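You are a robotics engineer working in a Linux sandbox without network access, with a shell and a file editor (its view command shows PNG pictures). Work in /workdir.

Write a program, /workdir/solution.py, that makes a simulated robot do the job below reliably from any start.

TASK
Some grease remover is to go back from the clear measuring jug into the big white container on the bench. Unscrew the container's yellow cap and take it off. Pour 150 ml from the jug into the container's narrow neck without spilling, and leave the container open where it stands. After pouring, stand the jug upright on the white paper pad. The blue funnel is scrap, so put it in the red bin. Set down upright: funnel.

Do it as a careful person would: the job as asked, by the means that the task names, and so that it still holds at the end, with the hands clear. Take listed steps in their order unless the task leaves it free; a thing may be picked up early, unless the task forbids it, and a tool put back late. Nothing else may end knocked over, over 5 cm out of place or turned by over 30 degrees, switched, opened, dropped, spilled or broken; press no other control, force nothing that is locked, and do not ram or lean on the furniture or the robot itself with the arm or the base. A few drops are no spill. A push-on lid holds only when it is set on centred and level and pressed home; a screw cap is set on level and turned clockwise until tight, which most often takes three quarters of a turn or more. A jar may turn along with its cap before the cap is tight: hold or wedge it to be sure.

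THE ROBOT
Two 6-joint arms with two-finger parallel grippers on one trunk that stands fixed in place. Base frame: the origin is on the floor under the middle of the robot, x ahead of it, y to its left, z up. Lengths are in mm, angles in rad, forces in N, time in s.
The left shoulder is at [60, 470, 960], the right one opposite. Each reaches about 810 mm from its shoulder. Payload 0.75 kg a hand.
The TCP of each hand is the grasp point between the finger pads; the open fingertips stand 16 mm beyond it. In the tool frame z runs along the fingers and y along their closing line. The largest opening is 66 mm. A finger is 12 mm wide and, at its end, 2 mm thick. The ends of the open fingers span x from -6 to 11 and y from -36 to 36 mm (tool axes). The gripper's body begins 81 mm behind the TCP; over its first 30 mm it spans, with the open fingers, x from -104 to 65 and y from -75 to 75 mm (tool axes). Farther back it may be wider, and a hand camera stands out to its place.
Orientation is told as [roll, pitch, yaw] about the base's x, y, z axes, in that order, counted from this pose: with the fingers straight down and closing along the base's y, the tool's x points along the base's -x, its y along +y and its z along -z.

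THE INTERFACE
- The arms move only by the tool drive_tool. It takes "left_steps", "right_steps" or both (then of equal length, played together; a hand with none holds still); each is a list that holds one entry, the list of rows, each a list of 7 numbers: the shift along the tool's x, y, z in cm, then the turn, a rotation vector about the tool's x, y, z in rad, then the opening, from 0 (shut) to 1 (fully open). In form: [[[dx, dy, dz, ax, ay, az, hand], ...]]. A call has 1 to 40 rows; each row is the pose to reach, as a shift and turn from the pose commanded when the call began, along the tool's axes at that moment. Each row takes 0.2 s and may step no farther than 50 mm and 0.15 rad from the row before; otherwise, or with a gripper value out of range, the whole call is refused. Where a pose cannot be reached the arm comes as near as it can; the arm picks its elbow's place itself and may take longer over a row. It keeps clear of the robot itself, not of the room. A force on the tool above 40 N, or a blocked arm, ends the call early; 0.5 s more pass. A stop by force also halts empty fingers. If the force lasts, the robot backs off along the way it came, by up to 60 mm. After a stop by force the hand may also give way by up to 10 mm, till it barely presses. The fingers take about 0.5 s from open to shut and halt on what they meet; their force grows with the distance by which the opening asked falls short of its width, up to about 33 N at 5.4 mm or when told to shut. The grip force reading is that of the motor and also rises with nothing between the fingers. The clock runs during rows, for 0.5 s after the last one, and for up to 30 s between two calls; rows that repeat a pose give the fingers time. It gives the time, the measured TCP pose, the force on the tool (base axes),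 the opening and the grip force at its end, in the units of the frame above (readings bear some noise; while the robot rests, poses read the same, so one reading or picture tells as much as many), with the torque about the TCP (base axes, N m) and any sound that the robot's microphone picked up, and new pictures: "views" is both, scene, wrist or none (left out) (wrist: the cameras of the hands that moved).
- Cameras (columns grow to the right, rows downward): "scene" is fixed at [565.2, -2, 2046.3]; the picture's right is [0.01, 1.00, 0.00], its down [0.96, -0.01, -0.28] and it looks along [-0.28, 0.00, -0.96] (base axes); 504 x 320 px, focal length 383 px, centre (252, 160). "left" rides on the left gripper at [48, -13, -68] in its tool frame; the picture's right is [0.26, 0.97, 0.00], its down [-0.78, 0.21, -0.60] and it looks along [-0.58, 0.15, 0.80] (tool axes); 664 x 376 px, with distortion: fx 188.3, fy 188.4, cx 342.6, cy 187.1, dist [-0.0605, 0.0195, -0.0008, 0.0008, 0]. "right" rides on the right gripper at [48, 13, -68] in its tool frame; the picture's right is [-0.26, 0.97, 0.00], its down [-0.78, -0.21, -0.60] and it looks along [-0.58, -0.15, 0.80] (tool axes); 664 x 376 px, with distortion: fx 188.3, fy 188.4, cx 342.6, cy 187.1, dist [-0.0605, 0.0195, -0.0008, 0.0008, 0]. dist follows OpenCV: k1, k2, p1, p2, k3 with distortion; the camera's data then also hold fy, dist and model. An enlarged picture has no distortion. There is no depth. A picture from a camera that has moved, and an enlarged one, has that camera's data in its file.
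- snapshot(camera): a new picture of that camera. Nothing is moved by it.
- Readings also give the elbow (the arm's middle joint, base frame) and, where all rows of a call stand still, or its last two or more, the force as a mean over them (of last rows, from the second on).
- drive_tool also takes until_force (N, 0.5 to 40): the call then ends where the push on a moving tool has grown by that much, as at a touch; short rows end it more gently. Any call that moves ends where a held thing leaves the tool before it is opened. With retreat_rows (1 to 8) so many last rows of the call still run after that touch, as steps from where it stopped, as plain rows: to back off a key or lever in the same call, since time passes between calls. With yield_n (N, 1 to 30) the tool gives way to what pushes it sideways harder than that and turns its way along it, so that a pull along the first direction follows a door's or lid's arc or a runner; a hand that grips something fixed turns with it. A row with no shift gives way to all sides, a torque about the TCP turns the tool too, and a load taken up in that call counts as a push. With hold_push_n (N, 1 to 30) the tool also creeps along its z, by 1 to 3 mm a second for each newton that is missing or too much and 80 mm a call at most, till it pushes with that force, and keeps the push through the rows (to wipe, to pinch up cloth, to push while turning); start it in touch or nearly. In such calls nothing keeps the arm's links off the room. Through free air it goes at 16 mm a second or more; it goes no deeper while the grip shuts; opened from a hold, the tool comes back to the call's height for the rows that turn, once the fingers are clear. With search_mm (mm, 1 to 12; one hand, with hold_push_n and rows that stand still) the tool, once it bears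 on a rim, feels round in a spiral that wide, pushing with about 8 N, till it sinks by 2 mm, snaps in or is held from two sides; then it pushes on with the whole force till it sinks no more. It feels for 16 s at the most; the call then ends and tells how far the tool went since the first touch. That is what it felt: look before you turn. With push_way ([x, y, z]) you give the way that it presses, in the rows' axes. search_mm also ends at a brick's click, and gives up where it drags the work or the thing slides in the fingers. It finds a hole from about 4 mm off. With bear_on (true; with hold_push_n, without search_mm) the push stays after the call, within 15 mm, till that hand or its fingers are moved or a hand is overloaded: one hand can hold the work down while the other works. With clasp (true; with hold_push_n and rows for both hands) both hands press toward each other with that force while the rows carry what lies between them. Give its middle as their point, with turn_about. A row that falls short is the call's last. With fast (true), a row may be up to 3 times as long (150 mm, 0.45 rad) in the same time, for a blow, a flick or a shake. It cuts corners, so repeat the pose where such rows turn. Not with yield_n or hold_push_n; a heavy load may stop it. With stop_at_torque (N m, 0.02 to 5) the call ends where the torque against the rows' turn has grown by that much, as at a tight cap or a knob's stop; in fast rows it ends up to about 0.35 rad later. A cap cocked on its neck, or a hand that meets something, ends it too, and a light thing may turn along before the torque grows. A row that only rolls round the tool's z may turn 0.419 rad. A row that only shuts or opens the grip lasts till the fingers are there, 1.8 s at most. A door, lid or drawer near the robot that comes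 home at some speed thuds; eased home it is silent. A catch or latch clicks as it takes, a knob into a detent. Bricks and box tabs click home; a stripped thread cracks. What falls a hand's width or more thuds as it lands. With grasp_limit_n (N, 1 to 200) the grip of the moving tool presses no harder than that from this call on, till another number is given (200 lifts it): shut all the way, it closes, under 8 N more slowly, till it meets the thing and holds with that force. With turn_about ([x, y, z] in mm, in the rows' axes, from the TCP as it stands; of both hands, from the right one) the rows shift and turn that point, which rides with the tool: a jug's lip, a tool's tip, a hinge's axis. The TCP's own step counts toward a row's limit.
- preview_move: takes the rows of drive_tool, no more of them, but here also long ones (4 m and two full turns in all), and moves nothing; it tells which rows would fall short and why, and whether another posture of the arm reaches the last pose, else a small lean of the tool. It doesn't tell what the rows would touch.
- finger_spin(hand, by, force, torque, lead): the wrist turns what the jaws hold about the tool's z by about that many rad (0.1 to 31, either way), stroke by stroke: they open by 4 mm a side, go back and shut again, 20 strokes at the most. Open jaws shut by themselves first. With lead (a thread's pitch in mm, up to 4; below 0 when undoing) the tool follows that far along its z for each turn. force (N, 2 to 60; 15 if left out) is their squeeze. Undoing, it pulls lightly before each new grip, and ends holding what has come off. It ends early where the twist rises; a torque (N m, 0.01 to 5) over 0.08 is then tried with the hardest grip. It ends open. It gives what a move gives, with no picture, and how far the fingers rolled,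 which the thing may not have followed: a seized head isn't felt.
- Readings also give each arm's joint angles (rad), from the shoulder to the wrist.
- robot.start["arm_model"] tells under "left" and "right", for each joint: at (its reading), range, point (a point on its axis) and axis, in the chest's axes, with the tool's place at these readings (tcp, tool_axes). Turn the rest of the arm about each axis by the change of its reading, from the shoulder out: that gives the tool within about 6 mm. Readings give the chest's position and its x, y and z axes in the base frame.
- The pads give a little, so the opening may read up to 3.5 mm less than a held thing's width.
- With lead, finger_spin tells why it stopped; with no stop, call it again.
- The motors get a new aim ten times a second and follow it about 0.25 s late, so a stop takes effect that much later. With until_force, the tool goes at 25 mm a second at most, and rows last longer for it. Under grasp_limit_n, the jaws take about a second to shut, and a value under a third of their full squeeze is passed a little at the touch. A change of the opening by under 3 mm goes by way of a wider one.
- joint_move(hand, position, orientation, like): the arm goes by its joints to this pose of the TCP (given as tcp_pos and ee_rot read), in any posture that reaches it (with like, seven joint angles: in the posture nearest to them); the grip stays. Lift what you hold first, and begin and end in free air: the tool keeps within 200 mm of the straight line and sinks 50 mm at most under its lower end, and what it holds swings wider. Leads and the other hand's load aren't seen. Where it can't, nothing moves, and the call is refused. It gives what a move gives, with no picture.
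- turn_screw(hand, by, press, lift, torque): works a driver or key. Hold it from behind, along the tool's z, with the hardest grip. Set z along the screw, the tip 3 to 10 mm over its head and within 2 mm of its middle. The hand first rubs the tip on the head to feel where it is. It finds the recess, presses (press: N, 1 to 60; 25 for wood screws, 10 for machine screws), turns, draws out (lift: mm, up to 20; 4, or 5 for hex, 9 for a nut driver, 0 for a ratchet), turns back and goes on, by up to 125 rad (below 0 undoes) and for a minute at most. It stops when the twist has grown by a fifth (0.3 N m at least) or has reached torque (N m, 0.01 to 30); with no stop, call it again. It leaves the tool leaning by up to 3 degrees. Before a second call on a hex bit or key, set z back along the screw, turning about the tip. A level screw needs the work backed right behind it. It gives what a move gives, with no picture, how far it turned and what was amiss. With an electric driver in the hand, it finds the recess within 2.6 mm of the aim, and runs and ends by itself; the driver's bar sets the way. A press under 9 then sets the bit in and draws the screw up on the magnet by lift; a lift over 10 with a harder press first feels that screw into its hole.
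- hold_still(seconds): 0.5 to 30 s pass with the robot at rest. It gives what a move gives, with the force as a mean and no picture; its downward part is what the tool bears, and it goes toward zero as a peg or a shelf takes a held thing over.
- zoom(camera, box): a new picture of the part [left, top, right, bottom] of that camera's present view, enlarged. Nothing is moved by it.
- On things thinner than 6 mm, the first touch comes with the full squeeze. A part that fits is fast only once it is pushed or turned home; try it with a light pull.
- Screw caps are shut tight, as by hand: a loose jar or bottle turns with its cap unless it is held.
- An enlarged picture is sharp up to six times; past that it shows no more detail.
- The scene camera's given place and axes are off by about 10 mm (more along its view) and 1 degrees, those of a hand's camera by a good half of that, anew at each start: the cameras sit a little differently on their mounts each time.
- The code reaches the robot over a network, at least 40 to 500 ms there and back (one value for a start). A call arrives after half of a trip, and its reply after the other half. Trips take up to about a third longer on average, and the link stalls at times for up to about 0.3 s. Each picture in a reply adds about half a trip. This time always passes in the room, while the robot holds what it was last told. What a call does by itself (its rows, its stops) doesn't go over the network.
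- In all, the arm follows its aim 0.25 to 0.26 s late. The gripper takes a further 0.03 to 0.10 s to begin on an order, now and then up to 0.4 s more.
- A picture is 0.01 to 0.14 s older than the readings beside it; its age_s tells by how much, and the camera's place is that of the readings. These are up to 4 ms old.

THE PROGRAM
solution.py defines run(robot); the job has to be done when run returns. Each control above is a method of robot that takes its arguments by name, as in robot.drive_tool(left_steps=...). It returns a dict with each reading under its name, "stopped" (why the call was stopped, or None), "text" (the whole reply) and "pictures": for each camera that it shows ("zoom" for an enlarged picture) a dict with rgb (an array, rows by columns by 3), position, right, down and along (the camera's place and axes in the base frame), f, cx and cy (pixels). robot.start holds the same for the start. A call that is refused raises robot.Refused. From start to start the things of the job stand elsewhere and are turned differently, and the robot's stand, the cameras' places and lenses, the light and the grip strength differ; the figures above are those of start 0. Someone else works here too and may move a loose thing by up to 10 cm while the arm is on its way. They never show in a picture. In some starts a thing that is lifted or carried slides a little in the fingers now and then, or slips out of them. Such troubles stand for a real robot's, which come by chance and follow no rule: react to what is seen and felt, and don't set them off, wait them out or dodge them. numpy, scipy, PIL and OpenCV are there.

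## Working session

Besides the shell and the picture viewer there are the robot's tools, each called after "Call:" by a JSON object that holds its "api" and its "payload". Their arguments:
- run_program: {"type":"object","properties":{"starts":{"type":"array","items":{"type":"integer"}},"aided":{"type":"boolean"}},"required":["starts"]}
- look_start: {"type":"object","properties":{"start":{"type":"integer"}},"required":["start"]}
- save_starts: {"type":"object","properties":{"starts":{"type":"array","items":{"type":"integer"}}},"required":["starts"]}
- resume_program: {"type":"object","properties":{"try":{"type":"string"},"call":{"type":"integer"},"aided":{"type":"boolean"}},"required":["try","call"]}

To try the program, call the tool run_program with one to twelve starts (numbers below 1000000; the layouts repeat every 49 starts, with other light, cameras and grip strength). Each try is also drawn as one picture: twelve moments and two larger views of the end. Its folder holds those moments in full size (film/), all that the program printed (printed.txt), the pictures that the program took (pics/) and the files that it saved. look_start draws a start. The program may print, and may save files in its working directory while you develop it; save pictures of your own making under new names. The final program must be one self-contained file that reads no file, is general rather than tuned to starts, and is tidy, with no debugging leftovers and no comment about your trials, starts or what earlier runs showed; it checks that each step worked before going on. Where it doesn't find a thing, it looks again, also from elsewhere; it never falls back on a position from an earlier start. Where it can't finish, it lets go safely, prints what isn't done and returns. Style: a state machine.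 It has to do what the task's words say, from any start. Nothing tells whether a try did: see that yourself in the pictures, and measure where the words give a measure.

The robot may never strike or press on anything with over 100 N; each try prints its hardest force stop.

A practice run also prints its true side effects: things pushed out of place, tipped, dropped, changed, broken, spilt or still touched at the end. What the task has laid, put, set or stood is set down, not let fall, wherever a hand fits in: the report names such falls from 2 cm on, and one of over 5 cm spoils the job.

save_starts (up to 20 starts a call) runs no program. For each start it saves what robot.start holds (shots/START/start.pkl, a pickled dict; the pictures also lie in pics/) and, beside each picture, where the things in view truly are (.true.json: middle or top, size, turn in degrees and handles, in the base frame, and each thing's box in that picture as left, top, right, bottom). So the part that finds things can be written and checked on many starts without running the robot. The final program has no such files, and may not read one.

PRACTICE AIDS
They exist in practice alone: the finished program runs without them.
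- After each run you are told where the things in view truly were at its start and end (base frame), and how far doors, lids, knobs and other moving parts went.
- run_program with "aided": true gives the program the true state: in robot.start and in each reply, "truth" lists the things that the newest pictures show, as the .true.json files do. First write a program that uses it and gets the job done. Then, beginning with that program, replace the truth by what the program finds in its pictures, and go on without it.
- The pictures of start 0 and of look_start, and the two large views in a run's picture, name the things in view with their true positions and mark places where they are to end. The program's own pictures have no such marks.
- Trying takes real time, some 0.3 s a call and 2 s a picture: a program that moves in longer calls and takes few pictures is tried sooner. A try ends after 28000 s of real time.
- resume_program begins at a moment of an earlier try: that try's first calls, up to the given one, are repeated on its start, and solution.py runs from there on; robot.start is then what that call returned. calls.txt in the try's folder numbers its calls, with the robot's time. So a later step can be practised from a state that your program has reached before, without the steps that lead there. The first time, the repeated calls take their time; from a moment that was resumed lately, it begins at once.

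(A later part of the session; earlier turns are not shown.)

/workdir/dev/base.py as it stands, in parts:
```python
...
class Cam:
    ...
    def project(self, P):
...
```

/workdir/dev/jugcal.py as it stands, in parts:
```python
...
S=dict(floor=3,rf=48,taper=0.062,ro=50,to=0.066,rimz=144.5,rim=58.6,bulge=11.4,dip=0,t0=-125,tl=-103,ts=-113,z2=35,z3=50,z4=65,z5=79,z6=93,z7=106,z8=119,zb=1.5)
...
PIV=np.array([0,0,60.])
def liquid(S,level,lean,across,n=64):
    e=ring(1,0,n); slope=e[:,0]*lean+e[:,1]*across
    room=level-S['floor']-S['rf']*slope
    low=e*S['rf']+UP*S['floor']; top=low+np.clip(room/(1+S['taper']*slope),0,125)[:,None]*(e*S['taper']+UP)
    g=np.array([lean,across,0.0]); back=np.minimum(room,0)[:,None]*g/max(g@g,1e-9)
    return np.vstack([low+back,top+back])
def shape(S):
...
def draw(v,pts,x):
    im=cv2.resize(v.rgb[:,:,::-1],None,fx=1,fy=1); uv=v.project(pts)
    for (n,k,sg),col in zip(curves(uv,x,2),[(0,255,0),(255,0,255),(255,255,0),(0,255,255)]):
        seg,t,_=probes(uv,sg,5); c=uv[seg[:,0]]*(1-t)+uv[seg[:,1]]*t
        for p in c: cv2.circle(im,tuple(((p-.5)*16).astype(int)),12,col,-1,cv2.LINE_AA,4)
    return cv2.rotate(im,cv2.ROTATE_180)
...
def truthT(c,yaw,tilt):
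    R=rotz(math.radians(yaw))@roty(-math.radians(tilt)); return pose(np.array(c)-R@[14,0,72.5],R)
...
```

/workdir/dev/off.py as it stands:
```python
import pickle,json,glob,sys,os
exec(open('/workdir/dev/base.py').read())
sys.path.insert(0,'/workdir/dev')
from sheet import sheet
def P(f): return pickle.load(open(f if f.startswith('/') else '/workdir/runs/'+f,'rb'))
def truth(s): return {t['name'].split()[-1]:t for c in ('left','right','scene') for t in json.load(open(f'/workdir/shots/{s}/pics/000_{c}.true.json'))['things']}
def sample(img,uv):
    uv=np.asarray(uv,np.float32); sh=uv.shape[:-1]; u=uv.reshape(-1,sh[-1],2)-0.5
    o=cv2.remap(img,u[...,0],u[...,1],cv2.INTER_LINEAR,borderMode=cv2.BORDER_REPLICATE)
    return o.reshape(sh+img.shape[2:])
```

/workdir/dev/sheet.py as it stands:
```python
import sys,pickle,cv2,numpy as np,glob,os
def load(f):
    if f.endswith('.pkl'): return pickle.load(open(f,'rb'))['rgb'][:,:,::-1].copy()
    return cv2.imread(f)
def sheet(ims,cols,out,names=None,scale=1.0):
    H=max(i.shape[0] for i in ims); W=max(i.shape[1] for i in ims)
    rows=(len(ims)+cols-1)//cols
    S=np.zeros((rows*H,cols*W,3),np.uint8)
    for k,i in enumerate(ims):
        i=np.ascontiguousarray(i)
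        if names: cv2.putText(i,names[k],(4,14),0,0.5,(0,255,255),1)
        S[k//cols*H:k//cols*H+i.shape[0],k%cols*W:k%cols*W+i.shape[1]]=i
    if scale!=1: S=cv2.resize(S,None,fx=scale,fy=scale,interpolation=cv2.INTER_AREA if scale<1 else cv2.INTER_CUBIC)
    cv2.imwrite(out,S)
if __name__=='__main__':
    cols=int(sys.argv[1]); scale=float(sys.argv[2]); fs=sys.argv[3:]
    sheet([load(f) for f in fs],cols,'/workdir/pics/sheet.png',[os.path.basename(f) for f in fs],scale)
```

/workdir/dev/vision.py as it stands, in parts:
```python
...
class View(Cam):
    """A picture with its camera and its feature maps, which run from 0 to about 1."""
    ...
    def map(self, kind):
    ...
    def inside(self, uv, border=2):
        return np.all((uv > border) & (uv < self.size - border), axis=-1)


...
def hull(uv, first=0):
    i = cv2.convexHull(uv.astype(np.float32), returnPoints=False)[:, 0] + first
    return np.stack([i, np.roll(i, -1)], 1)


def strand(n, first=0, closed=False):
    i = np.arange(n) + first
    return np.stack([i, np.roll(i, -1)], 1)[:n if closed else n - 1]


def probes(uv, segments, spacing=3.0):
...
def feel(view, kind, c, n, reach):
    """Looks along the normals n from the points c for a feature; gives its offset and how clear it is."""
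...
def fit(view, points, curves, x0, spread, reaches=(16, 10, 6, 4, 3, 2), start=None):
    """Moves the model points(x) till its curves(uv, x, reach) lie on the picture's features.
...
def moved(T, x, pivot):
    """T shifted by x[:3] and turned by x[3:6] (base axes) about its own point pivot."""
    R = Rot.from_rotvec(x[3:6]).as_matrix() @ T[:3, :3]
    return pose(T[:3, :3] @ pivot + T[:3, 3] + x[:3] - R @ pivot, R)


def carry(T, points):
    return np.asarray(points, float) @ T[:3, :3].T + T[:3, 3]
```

View /workdir/pics/sheet.png

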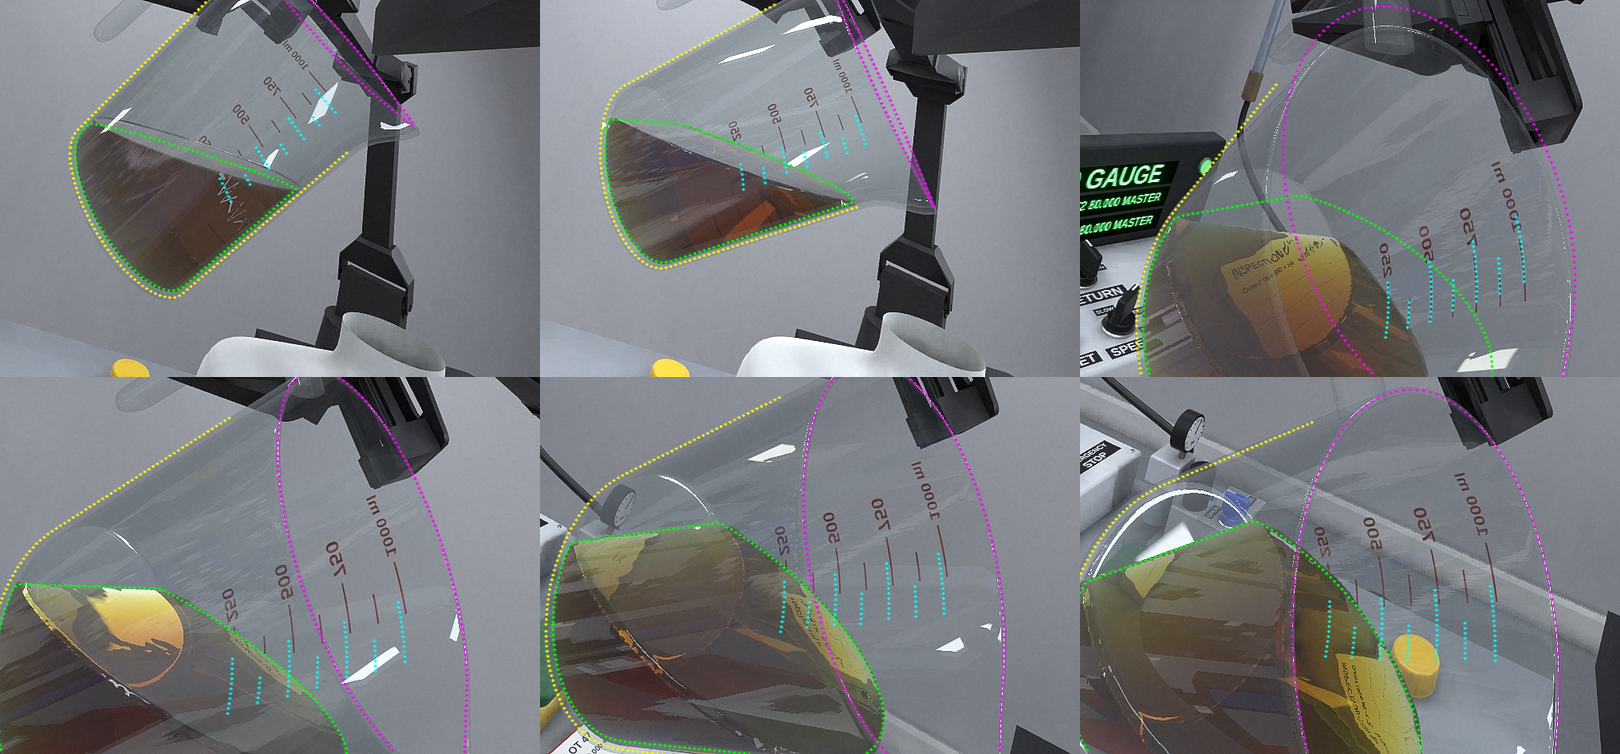

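```bash
cd /workdir/dev; cat > jugcal2.py <<'EOF'
__name__='x'; exec(open('/workdir/dev/jugcal.py').read())
from scipy.optimize import least_squares
def curves(uv,x,reach):
    h=hull(uv[220:],220)
    out=[('liquid','brown' if reach>4 else 'edge',h)]
    if reach<=10:
        out+=[('rim','glint',strand(96,0,True)),('ticks','tick',np.vstack([strand(4,192+4*k) for k in range(7)]))]
    if reach<=4:
        h=hull(uv[96:192],96); out.append(('wall','edge',h[(h<144).any(1)]))
        out.append(('top','edge',strand(64,284,True)))
    return out
X=pickle.load(open('X.pkl','rb'))
if S['t0']==-125: S.update(t0=-111,tl=-89,ts=-99,z2=33,z3=48,z4=62.5,z5=76.5,z6=90,z7=103,z8=116)
for n in ('120_25','70_15','70_30'): X['013_start2/v'+n]=X['013_start2/v95_30'].copy()
V={f:View(P(f+'.pkl'),G) for f,*_ in D}; TT={f:truthT(*a) for f,*a in D}
keys=[k for k in S if k not in ('rim','rimz','t0','tl','ts','zb')]
def pts(S,f,x): return carry(moved(TT[f],x,PIV),np.vstack([shape(S),liquid(S,*x[6:9])]))
for it in range(5):
    obs=[]
    for f,c,yaw,tilt in D:
        v=V[f]; x0=np.array([0,0,0,0,0,0,38,math.tan(math.radians(tilt)),0]); best=None
        for k in range(12 if it<2 else 1):
            st=X[f].copy()
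            if k: st[:3]+=np.random.randn(3)*6
            x,q=fit(v,lambda x:pts(S,f,x),curves,x0,[20,20,20,.1,.1,.1,10,.1,.06],reaches=(16,10,10,6,6,4,3,2) if k else (6,4,3,2),start=st)
            if best is None or sum(q.values())>sum(best[1].values()): best=(x,q)
        X[f],q=best
        if it==4: print(f,X[f][:3].round(1),np.degrees(X[f][3:6]).round(1),X[f][6:].round(2),{k:round(a,2) for k,a in q.items()})
        uv=v.project(pts(S,f,X[f]))
        for name,kind,sg in curves(uv,x,2):
            seg,t,n=probes(uv,sg); c=uv[seg[:,0]]*(1-t)+uv[seg[:,1]]*t; sh,cl=feel(v,kind,c,n,4 if it<3 else 2.5)
            obs.append((f,seg,t,n,(c*n).sum(1)+sh,cl*v.inside(c)))
    def res(p):
        S2=dict(S); S2.update(zip(keys,p)); r=[(p[:len(keys)]-p0[:len(keys)])/np.array([0.02 if k in('taper','to') else 3 for k in keys])]; U={}
        for i,(f,*_) in enumerate(D):
            x=p[len(keys)+9*i:][:9]; U[f]=V[f].project(pts(S2,f,x)); r.append((x-X[f])/[5,5,5,.05,.05,.05,5,.05,.05])
        for f,seg,t,n,g,w in obs: r.append(w*(((U[f][seg[:,0]]*(1-t)+U[f][seg[:,1]]*t)*n).sum(1)-g))
        return np.concatenate(r)
    p0=np.concatenate([[S[k] for k in keys]]+[X[f] for f,*_ in D])
    p=least_squares(res,p0,loss='cauchy',f_scale=0.7,max_nfev=8,x_scale='jac').x
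    S.update(zip(keys,map(float,p)))
    for i,(f,*_) in enumerate(D): X[f]=p[len(keys)+9*i:][:9]
print({k:round(v,3) for k,v in S.items()}); json.dump(S,open('S.json','w')); pickle.dump(X,open('X.pkl','wb'))
def vol(S,level,lean=0,across=0):
    z=np.arange(S['floor']+.05,135,.1); r=S['rf']+S['taper']*(z-S['floor']); g=math.hypot(lean,across)+1e-6
    d=np.clip((z-level)/g/r,-1,1); return (r*r*(np.arccos(d)-d*np.sqrt(1-d*d))).sum()*.1/1000
print([round(vol(S,S['z%d'%k])) for k in range(2,9)]); print([round(vol(S,*X[f][6:])) for f,*_ in D])
ims=[draw(V[f],pts(S,f,X[f]),X[f])[:,60:600] for f,*_ in D]
sheet([ims[0],ims[2],ims[7]],3,'/workdir/pics/sheet.png')
EOF
time python3 jugcal2.py
```

```text
012_start2/l_up [-11.9   1.3   3.8] [-0.2 -1.8 -2.8] [4.322e+01 2.000e-01 1.000e-02] {'liquid': 0.6, 'rim': 0.55, 'ticks': 0.0, 'top': 0.66, 'wall': 0.34}
012_start2/l_25 [-7.   0.3  1.5] [-3.  -1.4 -3. ] [40.    0.71  0.  ] {'liquid': 0.41, 'rim': 0.43, 'ticks': 0.02, 'top': 0.34, 'wall': 0.83}
012_start2/l_45 [-7.5  2.   2.6] [-2.5 -2.3 -4.8] [36.88  1.3  -0.  ] {'liquid': 0.44, 'rim': 0.53, 'ticks': 0.0, 'top': 0.32, 'wall': 0.6}
013_start2/v120_25 [ -1.3   4.5 -15.4] [ 2.  -2.3 -6.2] [ 3.469e+01  1.360e+00 -1.000e-02] {'liquid': 0.14, 'rim': 0.06, 'ticks': 0.52, 'top': 0.23, 'wall': 0.28}
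013_start2/v70_15 [ 1.4  0.4 -7.8] [ 0.4 -1.9 -1.6] [46.57  1.19  0.  ] {'liquid': 0.2, 'rim': 0.44, 'ticks': 0.19, 'top': 0.36, 'wall': 0.17}
013_start2/v70_30 [ 1.1 -6.1 -3.4] [ 3.8 -1.1 -4.1] [ 3.529e+01  1.380e+00 -1.000e-02] {'liquid': 0.04, 'rim': 0.36, 'ticks': 0.16, 'top': 0.04, 'wall': 0.0}
013_start2/v95_15 [-5.5  0.8  1.7] [-2.7 -1.8 -7.4] [35.37  1.33 -0.06] {'liquid': 0.3, 'rim': 0.28, 'ticks': 0.64, 'top': 0.31, 'wall': 0.32}
013_start2/v95_30 [-0.8 -1.7 -0.1] [-2.4 -1.9 -5.9] [35.21  1.36 -0.09] {'liquid': 0.31, 'rim': 0.53, 'ticks': 0.0, 'top': 0.39, 'wall': 0.47}
013_start2/v95_42 [  0.3   3.4 -12.4] [ 1.4 -1.4 -7.9] [ 3.527e+01  1.330e+00 -2.000e-02] {'liquid': 0.22, 'rim': 0.47, 'ticks': 0.01, 'top': 0.24, 'wall': 0.39}
{'floor': 4.05, 'rf': 47.906, 'taper': 0.06, 'ro': 50.138, 'to': 0.064, 'rimz': 144.5, 'rim': 58.6, 'bulge': 16.106, 'dip': 2.945, 't0': -111, 'tl': -89, 'ts': -99, 'z2': 34.701, 'z3': 49.799, 'z4': 64.488, 'z5': 78.478, 'z6': 92.201, 'z7': 105.38, 'z8': 118.206, 'zb': 1.5}
[230, 349, 469, 588, 709, 827, 946]
[298, 277, 281, 272, 347, 277, 274, 275, 273]
real	0m30.349s
user	0m32.122s
sys	0m0.394s
```

View /workdir/pics/sheet.png

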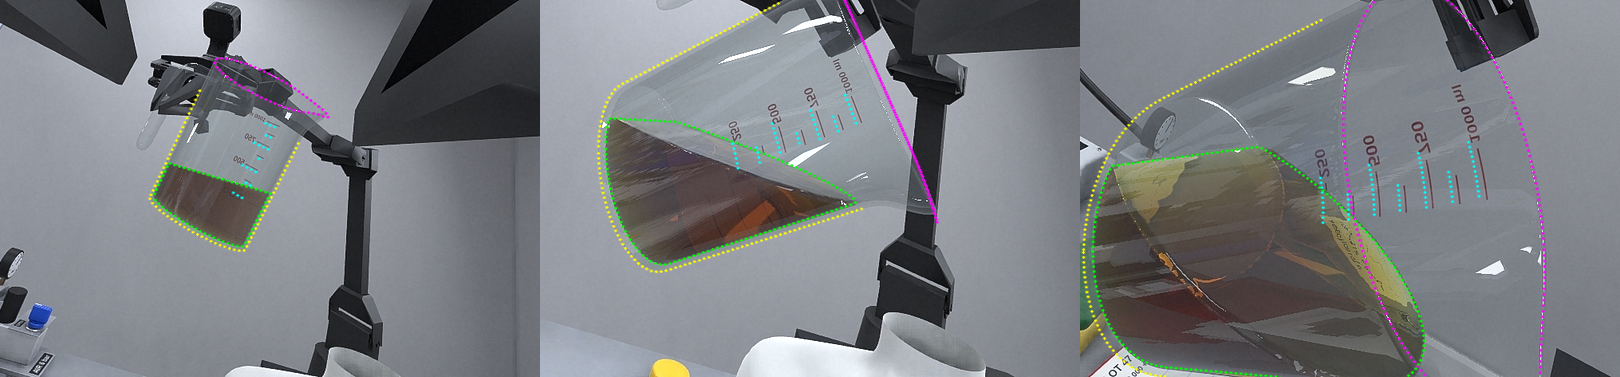

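```bash
cd /workdir; ls; ls dev; cat dev/base.py
```

```text
dev
pics
runs
shots
solution.py
start0
S.json
X.pkl
base.py
colors.py
e1.py
e2.py
e3.py
e4.py
e5.py
e6.py
e7.py
e8.py
e9.py
jugcal.py
jugcal2.py
jugshape.py
mk.sh
off.py
sheet.py
vis0.py
vision.py
xlib.py
xv.py
import math
import numpy as np
import cv2
from scipy.spatial.transform import Rotation as Rot

R_DOWN = np.diag([-1.0, 1.0, -1.0])
UP = np.array([0.0, 0.0, 1.0])
SHOULDER = {"left": np.array([60.0, 470.0, 960.0]), "right": np.array([60.0, -470.0, 960.0])}
UPPER, FORE, HAND, CRANK = 305.9, 300.0, 199.7, 0.1960
Q_LO = np.array([-3.054, -1.815, 0.035, -3.054, -1.832, -3.054])
Q_HI = np.array([3.054, 1.221, 3.106, 3.054, 2.199, 3.054])


def unit(v):
    v = np.asarray(v, float)
    return v / np.linalg.norm(v)


def rot(axis, angle):
    return Rot.from_rotvec(unit(axis) * angle).as_matrix()


def rotz(a):
    return rot([0, 0, 1], a)


def roty(a):
    return rot([0, 1, 0], a)


def rotvec(R):
    return Rot.from_matrix(R).as_rotvec()


def heading(a):
    return np.array([math.cos(a), math.sin(a), 0.0])


def wrap(a):
    return (a + math.pi) % (2 * math.pi) - math.pi


def pose(p, R):
    T = np.eye(4)
    T[:3, :3], T[:3, 3] = R, p
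    return T


def tool_rot(azimuth, dip, roll=0.0):
    """Fingers point along azimuth, dip below the level; roll 0 closes them level, camera underneath."""
    return rotz(azimuth) @ roty(dip - math.pi / 2) @ R_DOWN @ rotz(roll)


def mirror(side):
    s = -1.0 if side == "left" else 1.0
    return np.array([s, 1, 1, s, 1, s])


def chain(side, q):
    q = np.asarray(q) * mirror(side)
    B = rotz(q[0])
    elbow = SHOULDER[side] + B @ roty(q[1] + CRANK) @ UP * UPPER
    F = B @ roty(q[1] + q[2])
    wrist = elbow + F @ UP * FORE
    R = F @ rotz(q[3]) @ roty(q[4]) @ rotz(q[5])
    return elbow, wrist, pose(wrist + R[:, 2] * HAND, R)


def fk(side, q):
    return chain(side, q)[2]


def ik(side, T, margin=0.03):
    w = T[:3, 3] - T[:3, 2] * HAND - SHOULDER[side]
    d = np.linalg.norm(w)
    c = (d * d - UPPER ** 2 - FORE ** 2) / (2 * UPPER * FORE)
    if abs(c) > 0.995:
        return []
    bend = math.acos(c)
    q0 = math.atan2(w[1], w[0])
    q1 = math.atan2(math.hypot(w[0], w[1]), w[2]) - math.atan2(FORE * math.sin(bend), UPPER + FORE * c) - CRANK
    q2 = bend + CRANK
    W = (rotz(q0) @ roty(q1 + q2)).T @ T[:3, :3]
    out = []
    for s in (1, -1):
        q4 = s * math.acos(np.clip(W[2, 2], -1, 1))
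        q3 = math.atan2(s * W[1, 2], s * W[0, 2])
        q5 = math.atan2(s * W[2, 1], -s * W[2, 0])
        q = np.array([q0, q1, q2, q3, q4, q5]) * mirror(side)
        if np.all(q > Q_LO + margin) and np.all(q < Q_HI - margin):
            out.append(q)
    return out


def read_pose(r, side):
    return pose(r[side + "_tcp_pos"], Rot.from_euler("xyz", r[side + "_ee_rot"]).as_matrix() @ R_DOWN)


def read_q(r, side):
    return np.delete(np.array(r[side + "_joint angles"], float), 2)


def blend(A, B, t):
    return pose(A[:3, 3] + t * (B[:3, 3] - A[:3, 3]),
                A[:3, :3] @ Rot.from_rotvec(t * rotvec(A[:3, :3].T @ B[:3, :3])).as_matrix())


def line(A, B, step=30.0, turn=0.12):
    n = max(1, math.ceil(np.linalg.norm(B[:3, 3] - A[:3, 3]) / step),
            math.ceil(np.linalg.norm(rotvec(A[:3, :3].T @ B[:3, :3])) / turn))
    return [blend(A, B, (i + 1) / n) for i in range(n)]


class Cam:
    def __init__(self, pic):
        self.rgb = pic.get("rgb")
        self.p = np.array(pic["position"], float)
        M = np.array([pic["right"], pic["down"], pic["along"]], float).T
        u, _, vt = np.linalg.svd(M)
        self.R = u @ vt
        self.f = np.array([pic["f"], pic.get("fy", pic["f"])], float)
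        self.c = np.array([pic["cx"], pic["cy"]], float)
        self.dist = np.array(pic.get("dist", np.zeros(5)), float)

    def project(self, P):
        X = (np.asarray(P, float) - self.p) @ self.R
        x = X[..., :2] / X[..., 2:]
        k1, k2, p1, p2, _ = self.dist
        r2 = (x ** 2).sum(-1)
        a, b = x[..., 0], x[..., 1]
        g = 1 + k1 * r2 + k2 * r2 * r2
        x = np.stack([a * g + 2 * p1 * a * b + p2 * (r2 + 2 * a * a), b * g + p1 * (r2 + 2 * b * b) + 2 * p2 * a * b], -1)
        return x * self.f + self.c

    def rays(self, uv):
        uv = np.asarray(uv, float)
        x = ((uv - self.c) / self.f).reshape(-1, 1, 2)
        if self.dist.any():
            x = cv2.undistortPoints(x, np.eye(3), self.dist)
        d = np.concatenate([x.reshape(-1, 2), np.ones((len(x), 1))], 1) @ self.R.T
        return d.reshape(uv.shape[:-1] + (3,))

    def on_plane(self, uv, z):
        d = self.rays(uv)
        return self.p + d * ((z - self.p[2]) / d[..., 2:])
```

```bash
cd /workdir; cat dev/xlib.py; cat dev/vision.py; cat dev/off.py; cat dev/mk.sh
```

```text
import pickle, os
class X:
    """exploration helper"""
    def __init__(self, robot):
        self.robot = robot; self.r = robot.start
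        self.cmd = {s: read_pose(self.r, s) for s in ("left", "right")}
        self.hand = {"left": 1.0, "right": 1.0}
        self.pics = dict(self.r.get("pictures") or {})
        self.truth = {}; self.log = []
        self.take(self.r)
    def take(self, r):
        if "left_tcp_pos" in r: self.r = r
        for t in (r.get("truth") or []) if not isinstance(r.get("truth"), dict) else r["truth"].get("things", []):
            self.truth[t["name"]] = t
        if r.get("stopped"): print("STOP", r["stopped"])
        return r
    def meas(self, s): return read_pose(self.r, s)
    def drive(self, s, poses, hand=None, **kw):
        if hand is not None: self.hand[s] = hand
        r = None
        for k in range(0, len(poses), 40):
            C = self.cmd[s]; rows = []
            for T in poses[k:k+40]:
                D = np.linalg.inv(C) @ T
                rows.append([float(v) for v in (*D[:3, 3] / 10, *rotvec(D[:3, :3]), self.hand[s])])
            r = self.take(self.robot.drive_tool(**{s + "_steps": [rows]}, **kw))
            self.cmd[s] = poses[k:k+40][-1]
            if r["stopped"]:
                self.cmd[s] = self.meas(s); break
        return r
    def go(self, s, T, step=30, turn=0.12, **kw):
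        return self.drive(s, line(self.cmd[s], T, step, turn), **kw)
    def jgo(self, s, T, q=None, **kw):
        q0 = min(ik(s, self.cmd[s], 0), key=lambda q: np.abs(q - read_q(self.r, s)).sum())
        q1 = min(ik(s, T), key=lambda a: np.abs(a - (q0 if q is None else q)).sum())
        n = 2
        while True:
            P = [fk(s, q0 + (q1 - q0) * i / n) for i in range(n + 1)]
            if all(len(line(a, b, 40, 0.13)) == 1 for a, b in zip(P, P[1:])): break
            n += 1
        return self.drive(s, P[1:], **kw)
    def grip(self, s, h, n=4, **kw):
        return self.drive(s, [self.cmd[s]] * n, hand=h, **kw)
    def show(self, s, tag=""):
        M = self.meas(s); C = self.cmd[s]
        print(tag, s, "t=%.1f" % self.r["clock"], "pos", M[:3, 3].round(1), "err", (M[:3, 3] - C[:3, 3]).round(1),
              "roterr", np.degrees(rotvec(M[:3, :3] @ C[:3, :3].T)).round(1), "F", self.r[s + "_ft_force"], "Tq", self.r[s + "_wrist_torque"],
              "w", self.r[s + "_width"], self.r[s + "_finger_force"], "q", read_q(self.r, s).round(2))
    def keep(self, tag, pic, r):
        d = dict(pic); d["reading"] = {k: v for k, v in self.r.items() if k not in ("pictures", "text", "arm_model")}
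        d["truth"] = r.get("truth"); d["cmd"] = dict(self.cmd)
        pickle.dump(d, open(tag + ".pkl", "wb"))
    def snap(self, cam, tag=None):
        r = self.take(self.robot.snapshot(camera=cam)); p = r["pictures"][cam]; self.pics[cam] = p
        if tag: self.keep(tag, p, r)
        return p
    def zoom_box(self, cam, box, tag=None):
        r = self.take(self.robot.zoom(camera=cam, box=[int(round(b)) for b in box])); p = r["pictures"]["zoom"]
        if tag: self.keep(tag, p, r)
        return p
    def camnow(self, cam):
        c = Cam(self.robot.start["pictures"][cam]) if cam in (self.robot.start.get("pictures") or {}) else Cam(self.pics.get(cam) or self.snap(cam))
        if cam != "scene":
            M = self.meas(cam); sy = 1 if cam == "right" else -1
            c.p = M[:3, :3] @ np.array([48, 13 * sy, -68]) + M[:3, 3]
            c.R = M[:3, :3] @ np.array([[-0.257 * sy, 0.966, 0], [-0.777, -0.206 * sy, -0.595], [-0.575, -0.153 * sy, 0.804]]).T
        return c
    def zoom(self, cam, P, radius, tag=None):
        c = self.camnow(cam); P = np.array(P, float)
        pts = c.project(P + radius * np.array([c.R[:, 0], -c.R[:, 0], c.R[:, 1], -c.R[:, 1]]))
        H, W = c.rgb.shape[:2]
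        lo = np.maximum(pts.min(0), 0); hi = np.minimum(pts.max(0), [W, H])
        return self.zoom_box(cam, [*lo, *hi], tag)
    def obj(self, name):
        t = [v for k, v in self.truth.items() if name in k][0]
        return np.array(t.get("centre", t.get("top")), float), math.radians(t.get("yaw", 0))

def look_pose(side, eye, target, roll=0.0, off=0.25):
    """tool pose that puts the camera at eye with target `off` rad from the tool's z toward the picture's middle"""
    d = unit(np.array(target, float) - eye)
    R = rotz(math.atan2(d[1], d[0])) @ roty(-math.asin(d[2]) - math.pi / 2) @ R_DOWN @ rotz(roll) @ roty(off)
    return pose(np.array(eye, float) - R @ np.array([48, 13 if side == "right" else -13, -68]), R)


def sample(img, uv):
    uv = np.asarray(uv, np.float32) - 0.5
    flat = uv.reshape(-1, uv.shape[-2], 2)
    out = cv2.remap(img, flat[..., 0], flat[..., 1], cv2.INTER_LINEAR, borderMode=cv2.BORDER_REPLICATE)
    return out.reshape(uv.shape[:-1] + img.shape[2:])


def grey_gains(rgb):
    px = rgb.reshape(-1, 3).astype(np.float32)
    px = px[(px.min(1) > 60) & (px.max(1) < 240) & (np.ptp(px, axis=1) < 0.25 * px.max(1))]
    return np.median(px[:, 1:2] / px, axis=0).astype(np.float32) if len(px) else np.ones(3, np.float32)


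class View(Cam):
    """A picture with its camera and its feature maps, which run from 0 to about 1."""

    def __init__(self, pic, gains):
        super().__init__(pic)
        self.img = cv2.GaussianBlur(self.rgb.astype(np.float32), (0, 0), 0.6) * gains
        self.size = np.array(self.rgb.shape[1::-1])
        self.maps = {}

    def map(self, kind):
        if kind not in self.maps:
            r, g, b = cv2.split(self.img)
            total = (r + g + b) / 3 + 25
            if kind == "yellow":
                m = np.clip((np.minimum(r, g) - b) / total / 0.45, 0, 1)
            elif kind == "brown":
                m = np.clip((r / 2 + g / 2 - b) / total / 0.2, -0.2, 1)
            elif kind == "blue":
                m = np.clip((b - r) / total / 0.5, 0, 1)
            elif kind == "red":
                m = np.clip((r - np.maximum(g, b)) / total / 0.5, 0, 1)
            elif kind == "tick":
                m = np.clip((r - g) / total / 0.25, -0.3, 1)
            elif kind == "glint":
                m = np.clip(total - cv2.medianBlur(total, 5), 0, 20) / 12
            elif kind == "edge":
                m = np.log(self.img + 25) * 2.5
            elif kind == "white":
                m = np.log(self.img.min(2) + 25) * 2
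            else:
                m = -np.log(total) * 2
            self.maps[kind] = m.astype(np.float32)
        return self.maps[kind]

    def inside(self, uv, border=2):
        return np.all((uv > border) & (uv < self.size - border), axis=-1)


def ring(r, z, n=48):
    a = np.arange(n) * 2 * math.pi / n
    return np.stack([r * np.cos(a), r * np.sin(a), np.full(n, float(z))], 1)


def hull(uv, first=0):
    i = cv2.convexHull(uv.astype(np.float32), returnPoints=False)[:, 0] + first
    return np.stack([i, np.roll(i, -1)], 1)


def strand(n, first=0, closed=False):
    i = np.arange(n) + first
    return np.stack([i, np.roll(i, -1)], 1)[:n if closed else n - 1]


def probes(uv, segments, spacing=3.0):
    d = uv[segments[:, 1]] - uv[segments[:, 0]]
    size = np.linalg.norm(d, axis=1) + 1e-9
    end = np.cumsum(size)
    s = np.arange(min(spacing, end[-1]) / 2, end[-1], max(spacing, end[-1] / 200))
    k = np.searchsorted(end, s)
    return segments[k], (1 - (end[k] - s) / size[k])[:, None], np.stack([d[k, 1], -d[k, 0]], 1) / size[k, None]


def feel(view, kind, c, n, reach):
    """Looks along the normals n from the points c for a feature; gives its offset and how clear it is."""
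    blur = max(1.0, reach / 5)
    o = np.arange(-reach - 3 * blur, reach + 3 * blur + 0.01, 0.5)
    side = np.stack([-n[:, 1], n[:, 0]], 1)
    across = o[None, :, None] * n[:, None]
    prof = sum(sample(view.map(kind), (c + k * side)[:, None] + across) for k in (-2, -1, 0, 1, 2)) / 5
    k = np.arange(-int(6 * blur), int(6 * blur) + 1) * 0.5 / blur
    if kind in ("tick", "glint"):
        kern = (1 - (k / 1.4) ** 2) * np.exp(-(k / 1.4) ** 2 / 2)
        kern = (kern - kern.mean()) * blur ** 0.5 * 2
        kern = kern / kern[kern > 0].sum() * 2 * blur ** 0.5
    else:
        kern = -k * np.exp(-k ** 2 / 2)
        kern = kern / kern[kern > 0].sum()
    resp = cv2.filter2D(prof, -1, kern[None].astype(np.float32), borderType=cv2.BORDER_REPLICATE)
    if kind == "edge":
        resp = np.minimum(np.linalg.norm(resp, axis=2), 0.6 + 0.1 * np.linalg.norm(resp, axis=2))
    j = np.clip((resp * np.exp(-(o / reach) ** 2 / 2) * (np.abs(o) <= reach)).argmax(1), 1, len(o) - 2)
    a, b, e = (resp[np.arange(len(j)), j + k] for k in (-1, 0, 1))
    peak = (b >= a) & (b >= e)
    return o[j] + 0.25 * np.clip((e - a) / np.maximum(2 * b - a - e, 1e-6), -2, 2), np.clip(b / 0.15 - 0.5, 0, 1) * peak


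def fit(view, points, curves, x0, spread, reaches=(16, 10, 6, 4, 3, 2), start=None):
    """Moves the model points(x) till its curves(uv, x, reach) lie on the picture's features.

    x0 and spread are the prior. Gives x and, for each named curve, the share of it that was found.
    """
    x0, spread = np.array(x0, float), np.array(spread, float)
    x = x0.copy() if start is None else np.array(start, float)
    free = np.flatnonzero(spread > 0)
    for reach in reaches:
        uv = view.project(points(x))
        parts = []
        for name, kind, segments in curves(uv, x, reach):
            if len(segments):
                seg, t, n = probes(uv, segments)
                c = uv[seg[:, 0]] * (1 - t) + uv[seg[:, 1]] * t
                shift, clear = feel(view, kind, c, n, reach)
                parts.append((seg, t, n, (c * n).sum(1) + shift, clear * view.inside(c), np.full(len(c), name)))
        seg, t, n, goal, clear, names = (np.concatenate(a) for a in zip(*parts))

        def at(p):
            q = view.project(points(p))
            return ((q[seg[:, 0]] * (1 - t) + q[seg[:, 1]] * t) * n).sum(1)

        now = at(x)
        J = np.stack([(at(x + 1e-3 * np.diag(spread)[i]) - now) / 1e-3 for i in free], 1)
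        step = np.zeros(len(free))
        for _ in range(6):
            err = goal - now - J @ step
            w = clear / (1 + (err / max(0.6, reach / 4)) ** 2) * min(1.0, 100 / len(err)) / max(0.5, reach / 5) ** 2
            step = np.linalg.solve(J.T @ (J * w[:, None]) + np.eye(len(free)),
                                   J.T @ (w * (goal - now)) - (x - x0)[free] / spread[free])
        x[free] += step * spread[free]
    found = clear * (np.abs(goal - at(x)) < 1.3)
    return x, {name: float(found[names == name].mean()) for name in map(str, np.unique(names))}


def blobs(mask, least=12):
    n, labels, stats, _ = cv2.connectedComponentsWithStats(mask.astype(np.uint8))
    return [np.argwhere(labels == i)[:, ::-1] + 0.5 for i in range(1, n) if stats[i, 4] >= least]


def moved(T, x, pivot):
    """T shifted by x[:3] and turned by x[3:6] (base axes) about its own point pivot."""
    R = Rot.from_rotvec(x[3:6]).as_matrix() @ T[:3, :3]
    return pose(T[:3, :3] @ pivot + T[:3, 3] + x[:3] - R @ pivot, R)


def carry(T, points):
    return np.asarray(points, float) @ T[:3, :3].T + T[:3, 3]
import pickle,json,glob,sys,os
exec(open('/workdir/dev/base.py').read())
sys.path.insert(0,'/workdir/dev')
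from sheet import sheet
def P(f): return pickle.load(open(f if f.startswith('/') else '/workdir/runs/'+f,'rb'))
def truth(s): return {t['name'].split()[-1]:t for c in ('left','right','scene') for t in json.load(open(f'/workdir/shots/{s}/pics/000_{c}.true.json'))['things']}
def sample(img,uv):
    uv=np.asarray(uv,np.float32); sh=uv.shape[:-1]; u=uv.reshape(-1,sh[-1],2)-0.5
    o=cv2.remap(img,u[...,0],u[...,1],cv2.INTER_LINEAR,borderMode=cv2.BORDER_REPLICATE)
    return o.reshape(sh+img.shape[2:])
#!/bin/bash
cd /workdir/dev; cat base.py xlib.py "$@" > ../solution.py
```

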